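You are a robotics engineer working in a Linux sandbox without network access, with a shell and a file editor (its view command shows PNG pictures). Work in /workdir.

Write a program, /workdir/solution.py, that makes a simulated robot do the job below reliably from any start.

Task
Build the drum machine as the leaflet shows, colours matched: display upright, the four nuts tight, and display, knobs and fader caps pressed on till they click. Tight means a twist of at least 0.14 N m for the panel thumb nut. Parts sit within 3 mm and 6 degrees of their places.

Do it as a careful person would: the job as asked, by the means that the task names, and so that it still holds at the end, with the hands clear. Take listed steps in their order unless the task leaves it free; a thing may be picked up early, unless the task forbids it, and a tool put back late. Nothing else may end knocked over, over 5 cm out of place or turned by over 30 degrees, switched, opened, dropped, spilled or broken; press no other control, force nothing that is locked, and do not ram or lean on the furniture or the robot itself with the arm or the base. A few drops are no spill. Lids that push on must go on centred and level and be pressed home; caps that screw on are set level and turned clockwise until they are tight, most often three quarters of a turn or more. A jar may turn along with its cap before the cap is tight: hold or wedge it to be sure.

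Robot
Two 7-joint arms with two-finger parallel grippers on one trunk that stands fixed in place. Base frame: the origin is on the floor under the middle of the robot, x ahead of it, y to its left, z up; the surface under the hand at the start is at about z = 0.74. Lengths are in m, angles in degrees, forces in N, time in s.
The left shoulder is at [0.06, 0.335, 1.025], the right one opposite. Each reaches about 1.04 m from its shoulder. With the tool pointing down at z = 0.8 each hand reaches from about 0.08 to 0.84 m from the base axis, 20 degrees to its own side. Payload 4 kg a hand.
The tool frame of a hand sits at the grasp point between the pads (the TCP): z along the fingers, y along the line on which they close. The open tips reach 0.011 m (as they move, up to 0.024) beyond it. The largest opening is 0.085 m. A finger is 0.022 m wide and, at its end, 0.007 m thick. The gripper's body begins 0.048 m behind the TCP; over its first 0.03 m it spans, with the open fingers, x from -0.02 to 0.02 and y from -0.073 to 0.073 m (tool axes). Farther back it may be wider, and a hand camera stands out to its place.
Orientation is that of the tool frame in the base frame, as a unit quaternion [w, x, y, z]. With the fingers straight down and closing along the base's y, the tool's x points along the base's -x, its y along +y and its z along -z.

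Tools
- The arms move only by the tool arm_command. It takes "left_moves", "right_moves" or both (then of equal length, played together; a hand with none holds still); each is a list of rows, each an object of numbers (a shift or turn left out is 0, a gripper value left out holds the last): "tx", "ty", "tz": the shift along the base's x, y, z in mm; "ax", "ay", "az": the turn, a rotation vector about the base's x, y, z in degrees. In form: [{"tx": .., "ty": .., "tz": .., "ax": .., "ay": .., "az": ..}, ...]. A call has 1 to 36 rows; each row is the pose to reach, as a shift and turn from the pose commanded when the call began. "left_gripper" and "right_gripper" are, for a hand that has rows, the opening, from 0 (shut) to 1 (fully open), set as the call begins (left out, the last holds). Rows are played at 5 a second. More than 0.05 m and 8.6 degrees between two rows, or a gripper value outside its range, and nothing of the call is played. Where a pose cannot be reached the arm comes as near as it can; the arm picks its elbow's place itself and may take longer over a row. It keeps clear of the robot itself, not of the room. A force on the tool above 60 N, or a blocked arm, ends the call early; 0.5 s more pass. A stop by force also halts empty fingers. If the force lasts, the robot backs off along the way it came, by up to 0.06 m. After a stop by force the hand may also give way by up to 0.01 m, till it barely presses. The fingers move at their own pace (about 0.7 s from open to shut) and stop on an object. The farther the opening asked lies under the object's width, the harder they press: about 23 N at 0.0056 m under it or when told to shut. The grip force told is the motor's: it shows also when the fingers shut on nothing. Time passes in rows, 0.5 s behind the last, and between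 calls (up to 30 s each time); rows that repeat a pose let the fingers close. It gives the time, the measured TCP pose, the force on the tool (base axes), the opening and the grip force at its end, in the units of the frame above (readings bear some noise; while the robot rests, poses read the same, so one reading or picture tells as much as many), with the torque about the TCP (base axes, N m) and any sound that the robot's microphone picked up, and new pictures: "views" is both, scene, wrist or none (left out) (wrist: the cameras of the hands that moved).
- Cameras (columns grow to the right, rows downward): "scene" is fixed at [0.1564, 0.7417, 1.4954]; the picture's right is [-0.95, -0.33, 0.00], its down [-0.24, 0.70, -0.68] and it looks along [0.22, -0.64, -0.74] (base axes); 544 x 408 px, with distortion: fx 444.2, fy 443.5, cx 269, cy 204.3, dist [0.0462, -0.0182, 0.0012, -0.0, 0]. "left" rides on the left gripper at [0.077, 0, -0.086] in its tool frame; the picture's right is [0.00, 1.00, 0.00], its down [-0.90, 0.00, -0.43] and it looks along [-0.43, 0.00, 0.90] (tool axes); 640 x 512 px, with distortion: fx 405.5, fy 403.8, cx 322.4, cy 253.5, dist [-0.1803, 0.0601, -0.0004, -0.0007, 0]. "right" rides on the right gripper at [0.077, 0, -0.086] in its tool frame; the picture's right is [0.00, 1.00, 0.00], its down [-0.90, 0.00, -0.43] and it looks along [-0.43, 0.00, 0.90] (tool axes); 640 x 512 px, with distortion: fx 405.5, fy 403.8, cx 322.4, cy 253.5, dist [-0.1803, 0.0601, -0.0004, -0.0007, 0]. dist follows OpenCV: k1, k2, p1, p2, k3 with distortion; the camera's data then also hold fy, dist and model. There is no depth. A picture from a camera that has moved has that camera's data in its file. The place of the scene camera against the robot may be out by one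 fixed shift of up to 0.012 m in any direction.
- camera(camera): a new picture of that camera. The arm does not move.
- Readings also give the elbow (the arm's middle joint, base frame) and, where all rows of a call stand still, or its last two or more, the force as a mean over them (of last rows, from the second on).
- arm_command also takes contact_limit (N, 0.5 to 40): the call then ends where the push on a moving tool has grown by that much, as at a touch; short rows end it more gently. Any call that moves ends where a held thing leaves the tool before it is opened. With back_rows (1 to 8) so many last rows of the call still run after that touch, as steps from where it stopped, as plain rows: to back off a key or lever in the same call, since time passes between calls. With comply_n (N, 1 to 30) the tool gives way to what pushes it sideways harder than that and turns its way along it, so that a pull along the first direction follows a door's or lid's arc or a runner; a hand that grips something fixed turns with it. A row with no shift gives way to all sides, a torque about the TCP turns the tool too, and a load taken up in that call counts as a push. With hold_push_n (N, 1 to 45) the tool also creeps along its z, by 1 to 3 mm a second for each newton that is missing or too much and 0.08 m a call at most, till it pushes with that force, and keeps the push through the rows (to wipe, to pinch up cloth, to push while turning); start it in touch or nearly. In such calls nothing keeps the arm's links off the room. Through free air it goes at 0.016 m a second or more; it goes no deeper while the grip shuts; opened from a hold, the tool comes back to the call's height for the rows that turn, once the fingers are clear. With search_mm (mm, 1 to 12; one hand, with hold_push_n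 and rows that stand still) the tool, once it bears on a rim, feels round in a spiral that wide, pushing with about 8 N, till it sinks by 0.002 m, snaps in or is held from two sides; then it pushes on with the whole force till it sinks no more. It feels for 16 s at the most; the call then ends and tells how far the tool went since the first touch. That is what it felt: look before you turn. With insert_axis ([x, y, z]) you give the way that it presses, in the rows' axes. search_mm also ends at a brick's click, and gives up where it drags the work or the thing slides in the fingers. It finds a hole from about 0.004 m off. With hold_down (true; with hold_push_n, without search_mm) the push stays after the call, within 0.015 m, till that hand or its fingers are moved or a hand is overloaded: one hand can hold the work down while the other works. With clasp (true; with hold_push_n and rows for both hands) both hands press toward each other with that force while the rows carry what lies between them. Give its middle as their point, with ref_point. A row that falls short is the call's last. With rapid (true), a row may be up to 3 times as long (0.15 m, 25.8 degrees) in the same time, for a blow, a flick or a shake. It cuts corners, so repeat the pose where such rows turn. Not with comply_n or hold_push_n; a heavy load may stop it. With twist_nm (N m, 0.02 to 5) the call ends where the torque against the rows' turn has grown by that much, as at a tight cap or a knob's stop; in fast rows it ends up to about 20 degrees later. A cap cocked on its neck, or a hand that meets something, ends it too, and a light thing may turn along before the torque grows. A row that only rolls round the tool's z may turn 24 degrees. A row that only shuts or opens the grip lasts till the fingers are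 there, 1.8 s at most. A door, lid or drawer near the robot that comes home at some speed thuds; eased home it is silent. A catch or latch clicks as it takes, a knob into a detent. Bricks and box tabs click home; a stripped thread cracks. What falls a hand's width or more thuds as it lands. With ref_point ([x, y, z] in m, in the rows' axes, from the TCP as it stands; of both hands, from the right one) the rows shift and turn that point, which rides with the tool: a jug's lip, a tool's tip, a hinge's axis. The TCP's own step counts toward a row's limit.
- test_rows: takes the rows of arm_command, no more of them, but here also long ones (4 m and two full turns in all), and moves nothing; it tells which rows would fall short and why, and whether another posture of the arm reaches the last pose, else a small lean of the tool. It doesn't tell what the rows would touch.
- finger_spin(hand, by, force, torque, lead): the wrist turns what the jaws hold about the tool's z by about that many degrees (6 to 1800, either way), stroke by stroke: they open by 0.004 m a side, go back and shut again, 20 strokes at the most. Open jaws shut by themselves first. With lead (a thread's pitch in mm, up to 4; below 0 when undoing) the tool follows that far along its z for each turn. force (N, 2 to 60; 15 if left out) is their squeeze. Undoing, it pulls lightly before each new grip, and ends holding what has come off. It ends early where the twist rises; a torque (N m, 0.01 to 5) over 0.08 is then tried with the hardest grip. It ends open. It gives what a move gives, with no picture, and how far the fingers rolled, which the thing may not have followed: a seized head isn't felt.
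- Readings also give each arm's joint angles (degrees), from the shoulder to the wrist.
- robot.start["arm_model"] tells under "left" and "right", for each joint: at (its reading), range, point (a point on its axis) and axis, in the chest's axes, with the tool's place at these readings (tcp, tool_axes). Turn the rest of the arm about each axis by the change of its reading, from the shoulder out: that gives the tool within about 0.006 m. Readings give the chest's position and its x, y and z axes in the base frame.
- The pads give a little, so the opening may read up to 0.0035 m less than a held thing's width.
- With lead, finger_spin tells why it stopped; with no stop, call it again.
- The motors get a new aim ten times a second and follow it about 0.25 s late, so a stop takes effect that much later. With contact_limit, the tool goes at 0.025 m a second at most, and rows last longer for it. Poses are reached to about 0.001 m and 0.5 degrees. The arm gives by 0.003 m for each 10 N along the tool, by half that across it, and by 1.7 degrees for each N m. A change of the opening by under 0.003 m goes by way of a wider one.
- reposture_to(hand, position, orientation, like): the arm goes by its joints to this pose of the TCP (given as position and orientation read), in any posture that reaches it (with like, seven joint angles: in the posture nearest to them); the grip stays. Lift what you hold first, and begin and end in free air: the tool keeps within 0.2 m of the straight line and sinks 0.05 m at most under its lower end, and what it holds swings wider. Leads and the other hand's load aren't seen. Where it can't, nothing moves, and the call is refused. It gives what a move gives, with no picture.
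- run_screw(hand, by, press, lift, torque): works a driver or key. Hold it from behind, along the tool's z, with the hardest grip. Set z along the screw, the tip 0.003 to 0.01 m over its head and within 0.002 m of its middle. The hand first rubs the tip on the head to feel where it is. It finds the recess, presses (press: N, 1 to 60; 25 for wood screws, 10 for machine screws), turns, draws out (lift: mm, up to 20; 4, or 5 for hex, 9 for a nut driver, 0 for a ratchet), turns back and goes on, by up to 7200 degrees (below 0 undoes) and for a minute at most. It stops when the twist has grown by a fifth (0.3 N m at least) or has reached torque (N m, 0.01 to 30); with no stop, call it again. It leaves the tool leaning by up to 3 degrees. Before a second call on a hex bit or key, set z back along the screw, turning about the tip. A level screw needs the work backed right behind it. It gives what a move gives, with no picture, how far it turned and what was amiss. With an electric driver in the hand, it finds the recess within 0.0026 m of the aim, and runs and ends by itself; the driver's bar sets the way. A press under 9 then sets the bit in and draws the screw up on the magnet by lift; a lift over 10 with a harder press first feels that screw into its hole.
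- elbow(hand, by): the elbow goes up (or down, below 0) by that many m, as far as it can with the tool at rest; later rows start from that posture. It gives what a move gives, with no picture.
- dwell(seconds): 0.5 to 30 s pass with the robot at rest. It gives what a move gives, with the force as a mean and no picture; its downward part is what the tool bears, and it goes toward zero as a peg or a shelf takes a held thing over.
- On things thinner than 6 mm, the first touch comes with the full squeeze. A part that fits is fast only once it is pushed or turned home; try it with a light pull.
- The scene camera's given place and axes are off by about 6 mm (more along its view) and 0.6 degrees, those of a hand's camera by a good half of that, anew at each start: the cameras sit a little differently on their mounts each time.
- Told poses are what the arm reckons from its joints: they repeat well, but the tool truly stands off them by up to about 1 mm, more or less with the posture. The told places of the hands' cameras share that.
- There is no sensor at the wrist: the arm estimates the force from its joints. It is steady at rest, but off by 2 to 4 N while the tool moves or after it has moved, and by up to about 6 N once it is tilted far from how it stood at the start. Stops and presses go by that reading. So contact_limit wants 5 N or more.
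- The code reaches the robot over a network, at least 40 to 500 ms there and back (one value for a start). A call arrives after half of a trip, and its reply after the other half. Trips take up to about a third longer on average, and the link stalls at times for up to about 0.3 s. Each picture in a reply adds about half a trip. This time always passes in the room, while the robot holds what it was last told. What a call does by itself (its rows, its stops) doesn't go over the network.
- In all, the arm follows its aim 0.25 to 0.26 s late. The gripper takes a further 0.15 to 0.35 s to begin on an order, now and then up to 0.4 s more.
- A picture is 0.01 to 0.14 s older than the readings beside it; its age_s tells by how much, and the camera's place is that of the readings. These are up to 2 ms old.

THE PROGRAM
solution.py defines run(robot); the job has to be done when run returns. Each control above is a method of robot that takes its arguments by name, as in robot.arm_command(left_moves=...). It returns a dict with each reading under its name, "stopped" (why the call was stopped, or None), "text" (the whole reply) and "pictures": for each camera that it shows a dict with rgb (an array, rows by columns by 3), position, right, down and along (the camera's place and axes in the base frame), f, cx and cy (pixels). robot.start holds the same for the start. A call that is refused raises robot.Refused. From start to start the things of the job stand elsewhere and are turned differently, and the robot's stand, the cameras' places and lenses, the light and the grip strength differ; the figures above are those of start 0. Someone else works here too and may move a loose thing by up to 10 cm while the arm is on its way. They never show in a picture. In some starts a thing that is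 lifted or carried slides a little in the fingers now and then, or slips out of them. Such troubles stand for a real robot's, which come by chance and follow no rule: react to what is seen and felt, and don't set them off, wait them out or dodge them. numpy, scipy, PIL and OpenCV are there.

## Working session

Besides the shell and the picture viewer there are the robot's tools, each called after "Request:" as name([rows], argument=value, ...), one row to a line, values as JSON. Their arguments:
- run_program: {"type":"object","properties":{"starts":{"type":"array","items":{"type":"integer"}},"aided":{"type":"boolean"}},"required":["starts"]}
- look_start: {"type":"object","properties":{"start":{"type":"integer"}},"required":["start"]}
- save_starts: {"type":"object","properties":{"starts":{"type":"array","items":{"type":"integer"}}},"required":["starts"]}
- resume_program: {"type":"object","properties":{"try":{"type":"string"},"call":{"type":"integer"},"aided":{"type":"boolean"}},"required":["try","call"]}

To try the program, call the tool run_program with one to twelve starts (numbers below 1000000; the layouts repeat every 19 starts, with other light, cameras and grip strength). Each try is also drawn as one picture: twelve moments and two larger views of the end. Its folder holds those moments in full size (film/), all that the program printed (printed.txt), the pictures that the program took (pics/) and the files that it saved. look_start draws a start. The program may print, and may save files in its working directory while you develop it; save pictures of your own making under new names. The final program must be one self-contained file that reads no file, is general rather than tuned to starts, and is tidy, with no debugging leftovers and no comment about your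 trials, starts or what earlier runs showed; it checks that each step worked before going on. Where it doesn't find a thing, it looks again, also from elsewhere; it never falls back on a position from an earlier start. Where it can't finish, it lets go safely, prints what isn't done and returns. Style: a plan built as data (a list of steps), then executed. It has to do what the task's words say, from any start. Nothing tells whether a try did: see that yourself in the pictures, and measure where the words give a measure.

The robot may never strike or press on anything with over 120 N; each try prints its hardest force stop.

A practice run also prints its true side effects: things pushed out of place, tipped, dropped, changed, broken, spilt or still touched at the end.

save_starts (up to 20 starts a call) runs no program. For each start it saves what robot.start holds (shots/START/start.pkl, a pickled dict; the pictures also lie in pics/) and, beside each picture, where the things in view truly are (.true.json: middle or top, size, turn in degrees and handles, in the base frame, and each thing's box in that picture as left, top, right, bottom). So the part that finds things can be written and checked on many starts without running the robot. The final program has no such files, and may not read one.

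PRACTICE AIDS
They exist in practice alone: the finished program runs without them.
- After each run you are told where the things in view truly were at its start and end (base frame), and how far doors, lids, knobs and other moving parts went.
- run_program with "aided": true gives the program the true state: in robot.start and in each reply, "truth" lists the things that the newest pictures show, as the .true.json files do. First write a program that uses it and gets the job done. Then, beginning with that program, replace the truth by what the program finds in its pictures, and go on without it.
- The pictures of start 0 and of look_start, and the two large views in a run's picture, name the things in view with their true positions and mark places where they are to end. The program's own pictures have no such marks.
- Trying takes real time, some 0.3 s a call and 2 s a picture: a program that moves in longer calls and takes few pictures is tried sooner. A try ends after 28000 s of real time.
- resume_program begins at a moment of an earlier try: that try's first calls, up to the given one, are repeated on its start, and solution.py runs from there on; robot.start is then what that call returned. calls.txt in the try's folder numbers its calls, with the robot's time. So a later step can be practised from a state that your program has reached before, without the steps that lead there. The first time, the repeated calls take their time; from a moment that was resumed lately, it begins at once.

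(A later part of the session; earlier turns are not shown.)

```bash
cd /workdir; ls; ls src dev runs; wc -l src/*; nproc; free -g
```

```text
__pycache__
dev
pics
runs
shots
solution.py
src
start0
view
dev:
build.sh
cal0.py
cl_fix0.pkl
cr_fix0.pkl
devkit.py
dims.py
dims1.py
dims2.py
dims3.py
dims4.py
dims5.py
dk.py
exp1.py
exp2.py
exp3.py
exp4.py
exp5.py
exp6.py
exp7.py
exp8.py
exp9.py
expbase.py
fit0.py
geo.py
lib0.py
mk.sh
mock.py
mont.py
montage.py
replay.py
sheet.py
t_ik.py
t_rec.py
tab.py
trace.py

runs:
002_start1
003_start0
004_start0
005_start0
006_start0
007_start0
008_start0
009_start0
010_start0
011_start0
012_start0
013_start0
014_start0
015_start0
016_start0
016_start1
017_start1
017_start10
018_start1
018_start3
019_start0
019_start11
019_start12
019_start13
019_start15
019_start2
019_start4
019_start5
019_start6
019_start7
019_start8
019_start9
020_start0
020_start10
020_start3
020_start8

src:
10_geometry.py
20_shapes.py
24_colour.py
26_kit.py
30_camera.py
40_bench.py
42_recognise.py
45_relief.py
50_arm.py
60_rig.py
70_grips.py
80_builder.py
90_plan.py
   82 src/10_geometry.py
   90 src/20_shapes.py
   47 src/24_colour.py
  203 src/26_kit.py
  195 src/30_camera.py
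  202 src/40_bench.py
  164 src/42_recognise.py
   29 src/45_relief.py
  210 src/50_arm.py
  205 src/60_rig.py
  184 src/70_grips.py
  337 src/80_builder.py
   55 src/90_plan.py
 2003 total
2
               total        used        free      shared  buff/cache   available
Mem:               3           0           3           0           0           3
Swap:              0           0           0
```

```bash
cd /workdir; cat src/50_arm.py src/60_rig.py
```

```text
# ---------------------------------------------------------------- the arms

DOWN = np.diag([-1.0, 1.0, -1.0])
EASY_POSTURE = np.array([0.0, 30, -15, 90, 0, 60, 0])
FELL_SHORT = "the arm fell short"


def downward(pos, yaw=0.0, pitch=0.0):
    """A tool pose that points down. At yaw 0 the camera is on the robot's side; a pitch lowers it."""
    return frame(turn(Z, yaw) @ turn(Y, -pitch) @ DOWN, pos)


class Arm:
    def __init__(self, robot, name):
        self.robot, self.name = robot, name
        self.side = 1 if name == "left" else -1
        start, model = robot.start, robot.start["arm_model"][name]
        chest = frame(np.array(start["chest axes"]).T, start["chest position"])
        self.zero, self.limits = np.array(model["at"]), np.array(model["range"])
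        self.pivots, self.axes = carry(chest, model["point"]), unit(model["axis"]) @ chest[:3, :3].T
        self.home = chest @ frame(Rotation.from_matrix(np.array(model["tool_axes"]).T).as_matrix(), model["tcp"])
        self.shoulder, self.length = self.pivots[1], np.linalg.norm(self.home[:3, 3] - self.pivots[5])
        self.solved, self.snaps = {}, 0
        self.read(start)
        self.aim, self.steady = self.pose, 3
        self.mount = inverse(self.pose) @ camera_frame(start["pictures"][name])
        self.mount_error, self.cast = np.eye(4), np.zeros(2)

    def read(self, reply):
        w, x, y, z = reply[f"{self.name}_orientation"]
        self.pose = frame(Rotation.from_quat([x, y, z, w]).as_matrix(), reply[f"{self.name}_position"])
        self.joints = np.array(reply[f"{self.name}_joint angles"])
        self.force = np.array(reply[f"{self.name}_contact_force"])
        self.width = reply[f"{self.name}_grip_width"]
        self.snaps += any(line.startswith("heard") and ("snap" in line or "click" in line) for line in reply["text"].splitlines())
        self.reply = reply

    def call(self, control, **arguments):
        try:
            self.read(getattr(self.robot, control)(**arguments))
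        except self.robot.Refused as refusal:
            raise Setback(f"{control} was refused: {refusal}") from None

    def chain(self, joints):
        """The tool's pose, and each joint's pivot and axis, at these joint angles."""
        total, pivots, axes = np.eye(4), [], []
        for pivot, axis, angle in zip(self.pivots, self.axes, np.radians(joints - self.zero)):
            pivots.append(carry(total, pivot))
            axes.append(total[:3, :3] @ axis)
            rot = cv2.Rodrigues(axis * angle)[0]
            total = total @ frame(rot, pivot - rot @ pivot)
        return total @ self.home, np.array(pivots), np.array(axes)

    def wrist(self, pose):
        return pose[:3, 3] - pose[:3, 2] * self.length

    def stretch(self, pose):
        return np.linalg.norm(self.wrist(pose) - self.shoulder)

    def reaches(self, pose):
        """Whether the wrist is neither too far from the shoulder, nor too near to it or to the trunk."""
        x, y, _ = self.wrist(pose)
        return 0.262 < self.stretch(pose) < 0.722 and (x > 0.16 or y * self.side > 0.5)

    def facing(self, point):
        """The yaw that puts the camera on the far side of this point, with the wrist in the middle of its range."""
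        return np.degrees(np.arctan2(point[1] - self.shoulder[1], point[0] - self.shoulder[0])) + 180

    def at_ease(self, pose):
        """The pose shifted, on its level, away from the ends of the arm's reach."""
        way = self.wrist(pose) - self.shoulder
        radius, most = np.linalg.norm(way[:2]), np.sqrt(max(0.12, 0.70 ** 2 - way[2] ** 2))
        return shift(*way[:2] * (np.clip(radius, 0.29, most) / radius - 1)) @ pose

    def solve(self, tip, axis):
        """Joint angles with the elbow up that put the TCP and the tool's z there, and the pose that they give."""
        joints = EASY_POSTURE.copy()
        for count in range(60):
            tool, pivots, axes = self.chain(joints)
            error = np.r_[tip - tool[:3, 3], 0.3 * np.cross(tool[:3, 2], axis)]
            if np.linalg.norm(error) < 3e-4 and count > 8:
                return joints, tool
            swing = axes - np.outer(axes @ tool[:3, 2], tool[:3, 2])
            slopes = np.c_[np.cross(axes, tool[:3, 3] - pivots), 0.3 * swing][:6].T
            solver = slopes.T @ np.linalg.inv(slopes @ slopes.T + 1e-5 * np.eye(6))
            wish = np.radians(EASY_POSTURE - joints)[:6] * [0, 0, 0.5, 0, 0.05, 0] * (count < 12)
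            step = solver @ (error - slopes @ wish) + wish
            joints[:6] += np.degrees(step / max(1, np.abs(step).max() / 0.35))
        return None

    def posture(self, pose, reserve=0):
        """Joint angles that reach the pose well within the limits, and so many degrees more, or None."""
        if not self.reaches(pose):
            return None
        key = tuple((pose[:3, 2:] * [100, 250]).round().ravel())
        if key not in self.solved:
            self.solved[key] = self.solve(pose[:3, 3], pose[:3, 2])
        if self.solved[key] is None:
            return None
        joints, tool = self.solved[key]
        joints = np.r_[joints[:6], self.side * heading(inverse(tool) @ pose)]
        margins = np.array([3, 3, 3, 2, 3, 3, 10]) + reserve
        return joints if ((joints > self.limits[:, 0] + margins) & (joints < self.limits[:, 1] - margins)).all() else None

    @staticmethod
    def is_plain(joints):
        """Whether the elbow is up and the wrist well bent, so that straight moves go smoothly."""
        return joints[1] < 85 and abs(joints[2]) < 100 and abs(joints[4]) < 70 and joints[5] > 12

    def vantage(self, point, distance, yaw, pitch=0.0):
        """The tool pose from which the point shows in the upper, free part of the picture."""
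        pose = downward((0, 0, 0), yaw, pitch)
        return shift(*(point - carry(pose @ self.mount, unit([0, -0.2, 1]) * distance))) @ pose

    def swing_to(self, pose, joints):
        """Goes to the pose by the joints, in the posture nearest to these."""
        x, y, z, w = Rotation.from_matrix(pose[:3, :3]).as_quat()
        self.call("reposture_to", hand=self.name, position=pose[:3, 3].tolist(), orientation=[w, x, y, z], like=joints.tolist())
        self.aim, self.steady = self.pose, 1

    def route(self, start, end, joints):
        """Poses between these two that turn the way round for which the wrist has room; `joints` is the last posture."""
        roll = self.side * (joints[6] - self.joints[6])
        unrolled = end @ frame(turn(Z, -roll))

        def between(share):
            return blend(start, unrolled, share) @ frame(turn(Z, roll * share))

        count = int(max(gap(start, end)[0] / 0.045, 20 * gap(start, between(0.05))[1] / 8)) + 1
        return [between(k / count) for k in range(count + 1)]

    def path(self, poses, stride):
        path, last = [], self.aim
        for pose in poses:
            distance, angle = gap(last, pose)
            only_roll = distance < 5e-4 and last[:3, 2] @ pose[:3, 2] > 1 - 1e-7
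            count = int(max(1, np.ceil(distance / stride), np.ceil(angle / (22 if only_roll else 8.4))))
            path += [blend(last, pose, (k + 1) / count) for k in range(count)]
            last = pose
        return path

    def rows(self, path):
        rows, last = [], np.zeros(3)
        for pose in path:
            spin = turn_vector(pose[:3, :3] @ self.aim[:3, :3].T)
            last = min(spin, spin - 360 * unit(spin), key=lambda option: np.linalg.norm(option - last))
            rows.append(dict(zip(("tx", "ty", "tz", "ax", "ay", "az"), np.r_[(pose[:3, 3] - self.aim[:3, 3]) / MM, last].tolist())))
        return rows

    def go(self, *poses, width=None, stride=0.048, look=False, **options):
        """Moves through the poses; gives the reason for a stop, or None."""
        path, stop = self.path(poses or [self.aim], stride), None
        while path and not stop:
            part, path = path[:36], path[36:]
            order = {f"{self.name}_moves": self.rows(part)}
            if width is not None:
                order[f"{self.name}_gripper"] = float(np.clip(width / STROKE, 0, 1))
            if look and not path:
                order["views"] = "wrist"
            self.call("arm_command", **order, **options)
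            stop = self.follow(part[-1], "hold_push_n" in options)
        return stop

    def follow(self, wanted, pressing):
        """Keeps track of the commanded pose, round which the readings scatter; gives the reason for a stop, or None."""
        distance, angle = gap(wanted, self.pose)
        stop = self.reply["stopped"] or (FELL_SHORT if not pressing and (distance > 0.009 or angle > 4) else None)
        if stop or pressing:
            self.aim, self.steady = self.pose, 0
        elif np.linalg.norm(self.force) > 7:
            self.aim = wanted
        else:
            self.steady = 1 if distance > 0.002 or angle > 1 else min(self.steady + 1, 6)
            self.aim = nudge(wanted, twist_of(inverse(wanted) @ self.pose) / self.steady)
        return stop

    def move(self, *poses, **options):
        """Moves through free air."""
        stop = self.go(*poses, **options)
        if stop:
            raise Setback(stop)

    def feel(self, *poses, stride=0.005):
        """Moves slowly till it touches something; gives the height at which it stays over the last pose."""
        for _ in range(2):
            stop = self.go(*poses, stride=stride, contact_limit=9)
            poses = poses[-1:]
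            if not stop or gap(self.pose, poses[0])[0] < 0.0015:
                break
        return self.pose[2, 3] - poses[0][2, 3]

    def push(self, force, **options):
        """Presses along the tool with this force."""
        self.go(*[self.aim] * 8, hold_push_n=force, **options)

    def view(self):
        return View(self.reply["pictures"][self.name], self)

    def look(self, pose, **options):
        """Moves to the pose, comes to rest and takes a picture."""
        self.move(pose, pose, pose, look=True, **options)
        return self.view()

    def spin(self, by, force, torque):
        """Screws on what lies between the jaws; tells whether the twist rose to the torque."""
        self.call("finger_spin", hand=self.name, by=by, force=force, torque=torque, lead=THREAD_PITCH)
        self.aim, self.steady = self.pose, 0
        return "twist" in (self.reply["stopped"] or "")


# ---------------------------------------------------------------- getting about, and looking

class Rig:
    """Both arms at the bench. One works at a time; the other waits at its side."""

    def __init__(self, robot):
        self.bench = Bench()
        self.arms = [Arm(robot, name) for name in HANDS]
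        self.parked, self.decoys, self.overview = set(), [], []

    def raised(self, pose, extra=0.0):
        """The pose raised till the hand and what it holds clear everything on the mat."""
        lowest = min(carry(pose, points)[:, 2].min() for points in finger_skins(20))
        return shift(z=max(0.0, self.bench.ceiling + 0.02 + extra - lowest)) @ pose

    def overhead(self, arm, pose, extra=0.0):
        """The pose raised, and drawn back from the leaflet and from the ends of the arm's reach."""
        pose = self.raised(pose, extra)
        if self.bench.mat and pose[2, 3] < self.bench.table + 0.28:
            farthest = max(pose[0, 3], arm.wrist(pose)[0] - 0.05)
            pose = shift(x=min(0.0, self.bench.mat.pose[0, 3] + 0.10 - farthest)) @ pose
        return arm.at_ease(pose)

    def travel(self, arm, pose, **options):
        """Takes the hand up, over everything, and straight down to the pose."""
        joints = arm.posture(pose)
        if joints is None:
            raise Setback("the place is out of reach")
        ending = [self.raised(pose)] * 2 + [blend(self.raised(pose), pose, 0.6)] + [pose] * 3
        if arm.is_plain(arm.joints) and arm.is_plain(joints):
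            way = arm.route(self.overhead(arm, arm.aim), self.overhead(arm, pose), joints)
            stop = arm.go(self.raised(arm.aim), *(self.overhead(arm, step) for step in way), *ending, **options)
            if stop is None:
                return
            if stop != FELL_SHORT:
                raise Setback(stop)
        stop = arm.go(self.raised(arm.aim), self.overhead(arm, arm.aim, 0.06))
        if stop not in (None, FELL_SHORT):
            raise Setback(stop)
        arm.swing_to(self.overhead(arm, pose, 0.06), joints)
        arm.move(*ending, **options)

    def park(self, arm):
        if arm not in self.parked:
            self.travel(arm, downward((0.30, 0.58 * arm.side, self.bench.table + 0.29), 180 + 45 * arm.side))
            self.parked.add(arm)

    def look_from(self, arm, pose, width=None):
        """Takes this hand to the pose, with the other out of the way, and gives its picture."""
        for other in self.arms:
            if other is not arm:
                self.park(other)
        self.parked.discard(arm)
        self.travel(arm, pose, width=width, look=True)
        return arm.view()

    def arms_for(self, *points):
        """The arms, the best one for working at these points first."""
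        def strain(arm):
            stretches = np.array([arm.stretch(downward(point + Z * 0.03)) for point in points])
            return 100 * np.maximum(np.abs(stretches - 0.485) - 0.215, 0).sum() + 0.5 * (arm in self.parked) + stretches.mean()
        return sorted(self.arms, key=strain)

    def outlooks(self, point, distance, rolls, arms):
        """An arm, and poses of it that differ by a roll of the wrist and show the point from as many sides."""
        relief = Relief(self.bench)
        for lean, arm, extra in itertools.product((0, -10, 10, -20, 20, -30, 30, -40), arms, (0, 0.02, 0.04, 0.07)):
            middle = downward(point, arm.facing(point), lean) @ shift(z=-distance - extra)
            sense = 1 if arm.side * arm.joints[6] * rolls[0] > 0 else -1
            poses = [middle @ frame(turn(Z, sense * roll)) for roll in rolls]
            if all(arm.posture(pose) is not None and relief.clearance(pose, STROKE) > 0.012 for pose in poses):
                return arm, poses
        raise Setback("no hand can look at that place")

    def look_round(self, point, distance, rolls, arms):
        """Pictures of the point from several sides, each taken when it is asked for."""
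        arm, poses = self.outlooks(point, distance, rolls, arms)
        yield self.look_from(arm, poses[0], STROKE)
        for pose in poses[1:]:
            yield arm.look(pose)

    def survey(self, offset=(0.0, 0.0)):
        """Takes pictures of the whole working area from high up, and finds the large things in them."""
        self.overview = []
        for arm in sorted(self.arms, key=lambda arm: arm in self.parked):
            views = []
            for x, y in ((0.66, 0.14), (0.36, 0.14), (0.36, 0.43), (0.66, 0.43)):
                point = np.array([x + offset[0], arm.side * y + offset[1], self.bench.table])
                views.append(self.look_from(arm, arm.at_ease(arm.vantage(point, 0.43, 180, 0 if x < 0.5 else -20)), STROKE))
            arm.cast = find_cast(views)
            self.overview += views
        self.bench.find_table(self.overview)
        for kind in (BOARD, PANEL, CASE):
            thing = self.bench.large.get(kind)
            if thing not in self.bench.assembly or thing is self.bench.deck:
                self.bench.find_large(kind, self.overview)

    def take_stock(self):
        """Notes where small parts lie in the pictures of the last survey."""
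        for view in self.overview:
            view.refresh()
        self.bench.find_table(self.overview)
        self.bench.find_large(self.bench.deck.kind, self.overview)
        self.bench.spot_parts(self.overview, *AREA, 0.002)

    def tune_camera(self, hand):
        """Calibrates that hand's camera on the board or the panel, whichever lies nearer."""
        arm = self.arms[HANDS.index(hand)]
        thing = min((self.bench.large[kind] for kind in RAILS), key=lambda thing: np.linalg.norm(thing.place - arm.shoulder))
        point, views = thing.pose[:3, 3], []
        for roll, distance, pitch in ((-135, 0.14, 0), (-70, 0.12, 15), (0, 0.09, -12), (70, 0.10, 0), (135, 0.13, 15)):
            poses = [downward(point, arm.facing(point), lean) @ frame(turn(Z, roll) @ turn(Y, -pitch)) @ shift(z=-distance)
                     for lean in (0, -10, -20, -30)]
            views += [self.look_from(arm, pose, STROKE) for pose in [pose for pose in poses if arm.posture(pose) is not None][:1]]
        fits = [track([view], thing.kind.shape, thing.pose, (28, 20) + WIDE_FIT) for view in views]
        good = [(view, pose) for view, (pose, score) in zip(views, fits) if score > 0.45]
        if len(good) < 3 or max(gap(pose, good[0][1])[0] for _, pose in good) > 0.02:
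            self.survey()
            raise Setback(f"the {thing.kind.name} is not where it was")
        thing.pose = calibrate(arm, [view for view, _ in good], thing.kind.shape, [pose for _, pose in good])
        self.bench.rests[thing.kind].pose = level(thing.pose)

    def measure(self, thing, arms):
        """Looks at a large thing from opposite sides, to learn just where it is now."""
        for again in (False, True):
            views = list(self.look_round(thing.pose[:3, 3], 0.13, (-90, 0, 90), arms))
            stiffness = LEVEL if thing in self.bench.assembly else FREE
            pose, score = track(views, thing.kind.shape, thing.pose, WIDE_FIT, stiffness, self.bench.near(thing))
            if score > 0.38:
                return self.bench.relocate(thing, pose)
            if not again:
                self.survey()
        raise Setback(f"the {thing.kind.name} cannot be made out")

    def search_near(self, point):
        """Looks for small parts round a place where one was moved or dropped."""
        views = list(self.look_round(np.r_[point[:2], self.bench.table], 0.24, (-90, 0, 90), self.arms_for(point)))
        self.bench.spot_parts(views, point[:2] - 0.17, point[:2] + 0.17, 0.0015)

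    def study(self, patch, arms):
        """Looks closely at a patch of colour. Gives the part that lies there, which is then known, or None."""
        views, place = [], patch.place
        self.decoys.append(place)
        for view in self.look_round(place, 0.055, (-60, 60, 150), arms):
            views.append(view)
            if len(views) > 1:
                part, sure = Sighting(self.bench, views, patch).recognise()
                if sure:
                    break
        self.bench.parts.remove(patch)
        if part:
            self.decoys.pop()
            self.bench.parts = [other for other in self.bench.parts if other.fitted or np.linalg.norm(other.place - part.place) > 0.01]
            self.bench.parts.append(part)
        self.bench.spot_parts(views, place[:2] - 0.06, place[:2] + 0.06, 0.0012)
        if part is None and sure:
            self.decoys.pop()
            self.search_near(place)
            self.decoys.append(place)
        return part

    def is_decoy(self, part):
        """Whether this is a patch at which a close look has found nothing."""
        return part.kind is None and any(np.linalg.norm(part.place - decoy) < 0.006 for decoy in self.decoys)

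    def candidates(self, kind, colour, goal, leeway):
        """The loose parts and patches that may be such a part, the likeliest and nearest first."""
        def unlikeness(part):
            if part.kind:
                return -1 if part.kind is kind and part.colour == colour else np.inf
            if self.is_decoy(part):
                return np.inf
            return 3 * abs(np.log(part.breadth / np.sqrt(kind.size[:2].prod()))) + 2 * (part.colour != colour)

        parts = [part for part in self.bench.parts if not part.fitted and unlikeness(part) < leeway]
        return sorted(parts, key=lambda part: unlikeness(part) + np.linalg.norm(part.place - goal))

    def find(self, kind, colour, goal):
        """A loose part of this kind and colour, looked at closely. Looks again, and from elsewhere, till there is one."""
        for leeway, offset in ((1.3, None), (3.0, None), (3.0, (0.0, 0.0)), (6.0, (0.03, -0.06))):
            if offset:
                self.survey(offset)
                self.take_stock()
                self.decoys.clear()
            for _ in range(10):
                parts = self.candidates(kind, colour, goal, leeway)
                if not parts:
                    break
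                if parts[0].kind:
                    return parts[0]
                self.study(parts[0], self.arms_for(parts[0].place, goal))
        raise Setback(f"no {kind.name} of that colour is in sight")

    def lettering(self, case):
        """Whether the wall that is the front one in this pose of the case bears the name."""
        first, last, y, z = NAME_ON_CASE
        wall = carry(case, at_height(np.c_[np.arange(first, last, 0.5), np.full(2 * (last - first), y)], z))
        before = wall.mean(0) - 0.05 * case[:3, 1]
        for view in self.look_round(before, 0.075, (-130, -40, 40, 130), self.arms_for(before)):
            if unit(view.eye - wall.mean(0)) @ -case[:3, 1] > 0.3 and view.shows(wall).mean() > 0.7:
                light = view.sample(view.balanced[1], view.project(wall[view.shows(wall)])[None])[0]
                return np.median(np.ptp(np.lib.stride_tricks.sliding_window_view(light, 14), axis=1)) > 0.22
        raise Setback("the wall of the case cannot be seen")
```

```bash
cd /workdir; cat src/80_builder.py
```

```text
# ---------------------------------------------------------------- the work of the hands

@dataclass(eq=False)
class Seat:
    """Where a part of this kind and colour belongs: at x, y, z (mm) on the case, the board or the panel."""
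    kind: Kind
    colour: int
    base: Kind
    at: tuple
    part: Thing = None

    def pose(self, bench):
        return bench.large[self.base].pose @ shift(*np.array(self.at) * MM)


class Builder:
    JAMMED = 0.0017

    def __init__(self, robot):
        self.rig = Rig(robot)
        self.bench = self.rig.bench
        self.carried, self.shunned = None, []

    def survey(self):
        self.rig.survey()

    def tune_camera(self, hand):
        self.rig.tune_camera(hand)

    def take_stock(self):
        self.rig.take_stock()

    def doubt(self, thing):
        """Gives up what is known of how this loose thing lies, so that it is looked at again."""
        if thing.kind not in SMALL_KINDS:
            self.rig.measure(thing, self.rig.arms_for(thing.place))
        elif not thing.fitted:
            thing.kind, thing.pose = None, shift(*thing.place)

    def sight_deck(self, view, held=()):
        """Brings the assembly's pose up to date with a picture from above it."""
        deck = self.bench.deck
        pose, score = track([view], deck.kind.shape, deck.pose, WIDE_FIT[2:], LEVEL, [*held, *self.bench.near(deck)])
        if score < 0.38 or gap(pose, deck.pose)[0] > 0.005:
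            self.empty_hands()
            self.doubt(deck)
            raise Setback(f"the {deck.kind.name} is not where it was")
        self.bench.relocate(deck, pose)

    def sight_loose(self, view, thing):
        """Brings a loose thing's pose up to date with a close picture."""
        kind, cover = thing.kind, self.bench.near(thing)
        if kind in SMALL_KINDS:
            pose, score = track([view], kind.shape, thing.pose, (6, 4, 3, 2, 1.5), FLAT, cover, shift(*thing.place))
            if kind.turns is None and tilt(pose) < 7:
                pose = frame(thing.pose[:3, :3], pose[:3, 3])
            found = score > 0.3 and alike(kind, pose, thing.pose, 0.004, 12)
        else:
            pose, score = track([view], kind.shape, thing.pose, WIDE_FIT, FREE, cover)
            found = score > 0.38 and gap(pose, thing.pose)[0] < 0.012
        if not found:
            self.doubt(thing)
            raise Setback(f"the {kind.name} is not where it was")
        thing.pose = pose

    def sight(self, move):
        """Takes the open hand before the thing and looks just where it is; gives the tool's pose for the grip."""
        thing = move.thing
        view = self.rig.look_from(move.arm, thing.pose @ move.grip.pose @ shift(z=-STANDOFF), move.take.opening)
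        if thing in self.bench.assembly:
            self.sight_deck(view)
        else:
            self.sight_loose(view, thing)
        return thing.pose @ move.grip.pose

    def grasp(self, move):
        arm, tool = move.arm, self.sight(move)
        arm.feel(tool @ shift(z=0.005 - STANDOFF), tool)
        if gap(arm.pose, tool)[0] < self.JAMMED and not arm.go(width=0) and move.grip.holds_at(arm.width):
            return
        self.shunned.append(tool)
        self.let_go(arm, max(arm.width + TIGHT_SPARE, move.take.opening))
        self.doubt(move.thing)
        raise Setback("the grip did not take")

    def pick_up(self, move):
        self.grasp(move)
        self.carried = move
        move.arm.move(shift(z=0.015) @ move.arm.aim, stride=0.008)

    def let_go(self, arm, opening, back=STANDOFF):
        """Opens the jaws, draws the hand back, and gives its picture."""
        arm.go(width=opening)
        self.carried = None
        away = arm.aim @ shift(z=-back)
        arm.go(blend(arm.aim, away, 0.15), blend(arm.aim, away, 0.4), away, away, away, look=True)
        return arm.view()

    def lay_down(self, move, pose, opening):
        tool = pose @ move.grip.pose
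        self.rig.travel(move.arm, shift(z=HOVER) @ tool)
        move.arm.feel(tool, stride=0.004)
        self.let_go(move.arm, opening)
        move.thing.pose = pose
        self.doubt(move.thing)

    def shift_aside(self, move):
        self.pick_up(move)
        self.lay_down(move, move.goal, move.give.opening)

    def empty_hands(self):
        """Puts a carried thing back where it came from; looks for it if it is no longer in the hand."""
        move = self.carried
        if move:
            arm, thing = move.arm, move.thing
            arm.go(width=0)
            if arm.width > 0.004:
                return self.lay_down(move, thing.pose, max(arm.width + TIGHT_SPARE, move.take.opening))
            self.carried = None
            if thing.kind in SMALL_KINDS:
                self.bench.parts.remove(thing)
                self.rig.search_near(arm.pose[:3, 3])
            else:
                thing.pose = level(arm.pose @ inverse(move.grip.pose))
                thing.pose[2, 3] = self.bench.rests[thing.kind].pose[2, 3]
                self.doubt(thing)

    def clear_away(self, parts, reserved=()):
        """Looks closely at the first of these parts that isn't known, or else moves the first that can be moved."""
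        for part in parts:
            if part.kind is None:
                return self.rig.study(part, self.rig.arms_for(part.place))
        for part in parts:
            move = next(Planner(self.rig, part, self.shunned, reserved).detours(part.pose), None)
            if move:
                return self.shift_aside(move)
        raise Setback("there is no room for the fingers")

    def loose_parts(self, point, is_meant):
        """The loose parts that meet a condition, the nearest to this point first."""
        parts = [part for part in self.bench.parts if not part.fitted and not self.rig.is_decoy(part) and is_meant(part)]
        return sorted(parts, key=lambda part: np.linalg.norm(part.place - point))

    def draw_case_near(self):
        """Pulls the case towards the robot, if that is needed for the hands to reach all over it."""
        case = self.bench.large[CASE]
        spots = np.array([*POSTS.values(), *SHAFTS.values(), HEADER])
        spots = at_height(np.r_[spots, -spots], PANEL_IN_CASE + 28)

        def farthest(pose):
            return max(min(arm.stretch(downward(spot + Z * HOVER)) for arm in self.rig.arms) for spot in carry(pose, spots))

        if farthest(case.pose) < 0.714:
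            return
        goals = [case.pose @ shift(y=-way) for way in np.arange(0.010, 0.0451, 0.005)]
        goal = Thing(CASE, next((pose for pose in goals if farthest(pose) < 0.704), goals[-1]))
        for _ in range(16):
            parts = self.loose_parts(case.place, lambda part: goal.spans(part.place, 0.03))
            if parts:
                self.clear_away(parts, [Thing(CASE, goal.pose @ shift(y=-0.01))])
        move = Planner(self.rig, case, self.shunned).direct(case.pose, goal.pose)
        if move is None:
            raise Setback("the case cannot be gripped")
        self.grasp(move)
        move.arm.go(goal.pose @ move.grip.pose, stride=0.003)
        self.let_go(move.arm, 0.015)
        case.pose = goal.pose
        self.rig.measure(case, [move.arm])
        if farthest(case.pose) > 0.72:
            raise Setback("the case is still too far away")

    def tell_front(self):
        """Turns the case's axes round if its lettered wall is not the one that faces the robot."""
        case = self.bench.large[CASE]
        if not self.rig.lettering(case.pose):
            case.pose = case.pose @ frame(turn(Z, 180))

    def in_hand(self, view, move):
        """The tool's pose in the frame of what it holds, as the picture shows it."""
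        kind, meant = move.thing.kind, view.tool @ inverse(move.grip.pose)
        small = kind in SMALL_KINDS
        starts = [shift(z=-drop) @ meant for drop in (0, 0.003)]
        fits = [track([view], kind.shape, start, (6, 4, 3, 2, 1.5) if small else WIDE_FIT, BETWEEN_JAWS if small else FREE,
                      pivot=frame(view.tool[:3, :3], start[:3, 3])) for start in starts]
        pose, score = max(fits, key=lambda fit: fit[1])
        distance, angle = gap(pose, meant)
        if score < 0.3 or distance > (0.005 if small else 0.012) or angle > 7:
            raise Setback(f"the {kind.name} has slipped in the fingers")
        if small:
            way, across = pose[:3, 3] - meant[:3, 3], view.tool[:3, 1]
            pose = shift(*(way if distance > 0.0017 else across * (way @ across))) @ meant
        return inverse(pose) @ view.tool

    def aim_at(self, seat, move):
        """Hovers over the seat, and looks at it and at the held thing; gives the tool's pose with the thing seated."""
        arm = move.arm
        spin = inverse(seat.pose(self.bench)) @ move.goal
        view = self.rig.look_from(arm, shift(z=HOVER) @ move.goal @ move.grip.pose)
        grip = self.in_hand(view, move)
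        if seat.kind in SMALL_KINDS:
            self.sight_deck(view, [Thing(seat.kind, view.tool @ inverse(grip))])
            move.goal = seat.pose(self.bench) @ spin
        else:
            grip = self.in_hand(arm.look(shift(z=HOVER - 0.002) @ move.goal @ grip, stride=0.005), move)
        return move.goal @ grip

    def lower(self, seat, move):
        """Lowers the held thing onto its seat, feeling for it if need be; tells whether it went down."""
        arm, kind = move.arm, seat.kind
        resting = shift(z=kind.rest) @ self.aim_at(seat, move)
        arm.feel(shift(z=HOVER - kind.rest - 0.003) @ resting, shift(z=-0.001) @ resting, stride=0.0035)
        if self.JAMMED < arm.pose[2, 3] - resting[2, 3] and kind is not PANEL:
            arm.push(10, search_mm=3)
        return arm.pose[2, 3] - resting[2, 3] < 2.5 * self.JAMMED

    def insert(self, seat, move):
        """Puts the held thing on its seat, presses it if it is one that clicks, and lets go; gives the picture after that."""
        arm, thing, snaps = move.arm, move.thing, move.arm.snaps
        if not any(self.lower(seat, move) or arm.snaps > snaps for _ in range(2)):
            raise Setback(f"the {thing.kind.name} does not go into its place")
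        for options in ({}, {"search_mm": 2}):
            if thing.kind.push and arm.snaps == snaps:
                arm.push(thing.kind.push, **options)
        thing.pose, thing.home = move.goal, thing.kind.push > 0 and arm.snaps > snaps
        return self.let_go(arm, move.grip.width + (TIGHT_SPARE if thing.kind in SMALL_KINDS else SPARE))

    def is_on(self, seat, pose):
        """Whether a thing in this pose is on its seat, or on the way down to it."""
        half = seat.kind.rest / 2
        off = inverse(seat.pose(self.bench)) @ pose
        return alike(seat.kind, off, shift(z=half), 0.0028 + half, 5) and np.linalg.norm(off[:2, 3]) < 0.0022

    def check(self, seat, move, view):
        """Looks whether the thing that was let go is on its seat, and notes that."""
        thing = move.thing
        if thing.kind not in SMALL_KINDS:
            self.rig.measure(thing, [move.arm])
        elif not thing.home:
            pose, score = track([view], thing.kind.shape, thing.pose, (5, 3, 2, 1.5), LEVEL, self.bench.near(thing))
            if score < 0.35 or not self.is_on(seat, pose):
                self.doubt(thing)
                thing = self.rig.study(thing, [move.arm])
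        if thing is None or thing.kind is not seat.kind or not self.is_on(seat, thing.pose):
            raise Setback(f"the {seat.kind.name} is not in its place")
        thing.fitted, seat.part = True, thing

    def fit(self, seat):
        """Fetches the part for this seat and puts it there."""
        for _ in range(10):
            if seat.kind in SMALL_KINDS:
                thing = self.rig.find(seat.kind, seat.colour, seat.pose(self.bench)[:3, 3])
            else:
                thing = self.bench.large[seat.kind]
                self.rig.measure(self.bench.large[CASE], self.rig.arms_for(thing.place, self.bench.deck.place))
            if self.is_on(seat, thing.pose):
                thing.fitted, seat.part = True, thing
                return
            move = Planner(self.rig, thing, self.shunned).next_move(seat.pose(self.bench))
            if move is None:
                self.clear_away(self.loose_parts(thing.place, lambda part: part is not thing and thing.spans(part.place, 0.06)))
            elif move.seating:
                self.pick_up(move)
                return self.check(seat, move, self.insert(seat, move))
            else:
                self.shift_aside(move)
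        raise Setback(f"the {seat.kind.name} cannot be brought to its place")

    def move_at(self, thing):
        """A hand and a grip for working on a thing that is in its place."""
        move = Planner(self.rig, thing, self.shunned).direct(thing.pose, thing.pose)
        if move is None:
            raise Setback(f"the {thing.kind.name} is out of reach")
        return move

    def press(self, thing, force):
        """Presses on the thing from above with the shut fingers; gives the arm that did it."""
        tips = level(thing.pose) @ shift(*np.array(thing.kind.thumb) * MM + Z * tip_reach(0))
        arm = self.rig.arms_for(tips[:3, 3])[0]
        poses = [tips @ frame(turn(Z, spin) @ DOWN) for spin in (90, 270)]
        tool = max(poses, key=lambda pose: arm.posture(pose) is not None)
        self.rig.look_from(arm, shift(z=0.025) @ tool, 0)
        arm.feel(shift(z=thing.kind.rest * (thing.kind in SMALL_KINDS)) @ tool, stride=0.003)
        arm.push(force)
        arm.move(shift(z=STANDOFF) @ arm.aim)
        return arm

    def bed_down(self, seat):
        """Sees to it that board or panel lies all the way down on its posts."""
        thing, place = seat.part, seat.pose(self.bench)
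        for force in (8, 15, 22, None):
            corners = carry(inverse(place) @ thing.pose, at_height(oblong(*thing.kind.size[:2] / MM), 0))
            if corners[:, 2].max() < 0.002:
                thing.pose = level(thing.pose)
                return
            if force:
                arm = self.press(thing, force)
                thing.fitted = False
                self.rig.measure(thing, [arm])
                thing.fitted = True
        raise Setback(f"the {thing.kind.name} does not go down")

    def click_home(self, seat):
        """Presses a part that has not clicked yet till it does."""
        thing = seat.part
        for force in (22, 30):
            if not thing.home:
                self.sight(self.move_at(thing))
                snaps = sum(arm.snaps for arm in self.rig.arms)
                self.press(thing, force)
                thing.home = sum(arm.snaps for arm in self.rig.arms) > snaps
        if not thing.home:
            raise Setback(f"the {thing.kind.name} does not click")

    def tighten(self, seat):
        """Screws a nut down till the twist rises."""
        nut = seat.part
        nut.pose = shift(z=NUT.rest) @ seat.pose(self.bench)
        move = self.move_at(nut)
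        self.grasp(move)
        arm, lowest = move.arm, (seat.pose(self.bench) @ move.grip.pose)[2, 3] - 0.0025
        for _ in range(8):
            if not nut.home and arm.pose[2, 3] > lowest:
                nut.home = arm.spin(900, 25, 0.2)
        self.let_go(arm, NUT.size[0] + SPARE)
        nut.pose = seat.pose(self.bench)
        if not nut.home:
            raise Setback("the nut does not get tight")

    def withdraw(self):
        """Sets down what is still held, and takes both hands clear."""
        for action in [self.empty_hands] + [partial(self.rig.park, arm) for arm in self.rig.arms]:
            try:
                action()
            except Setback as setback:
                print(f"While withdrawing: {setback}")
```

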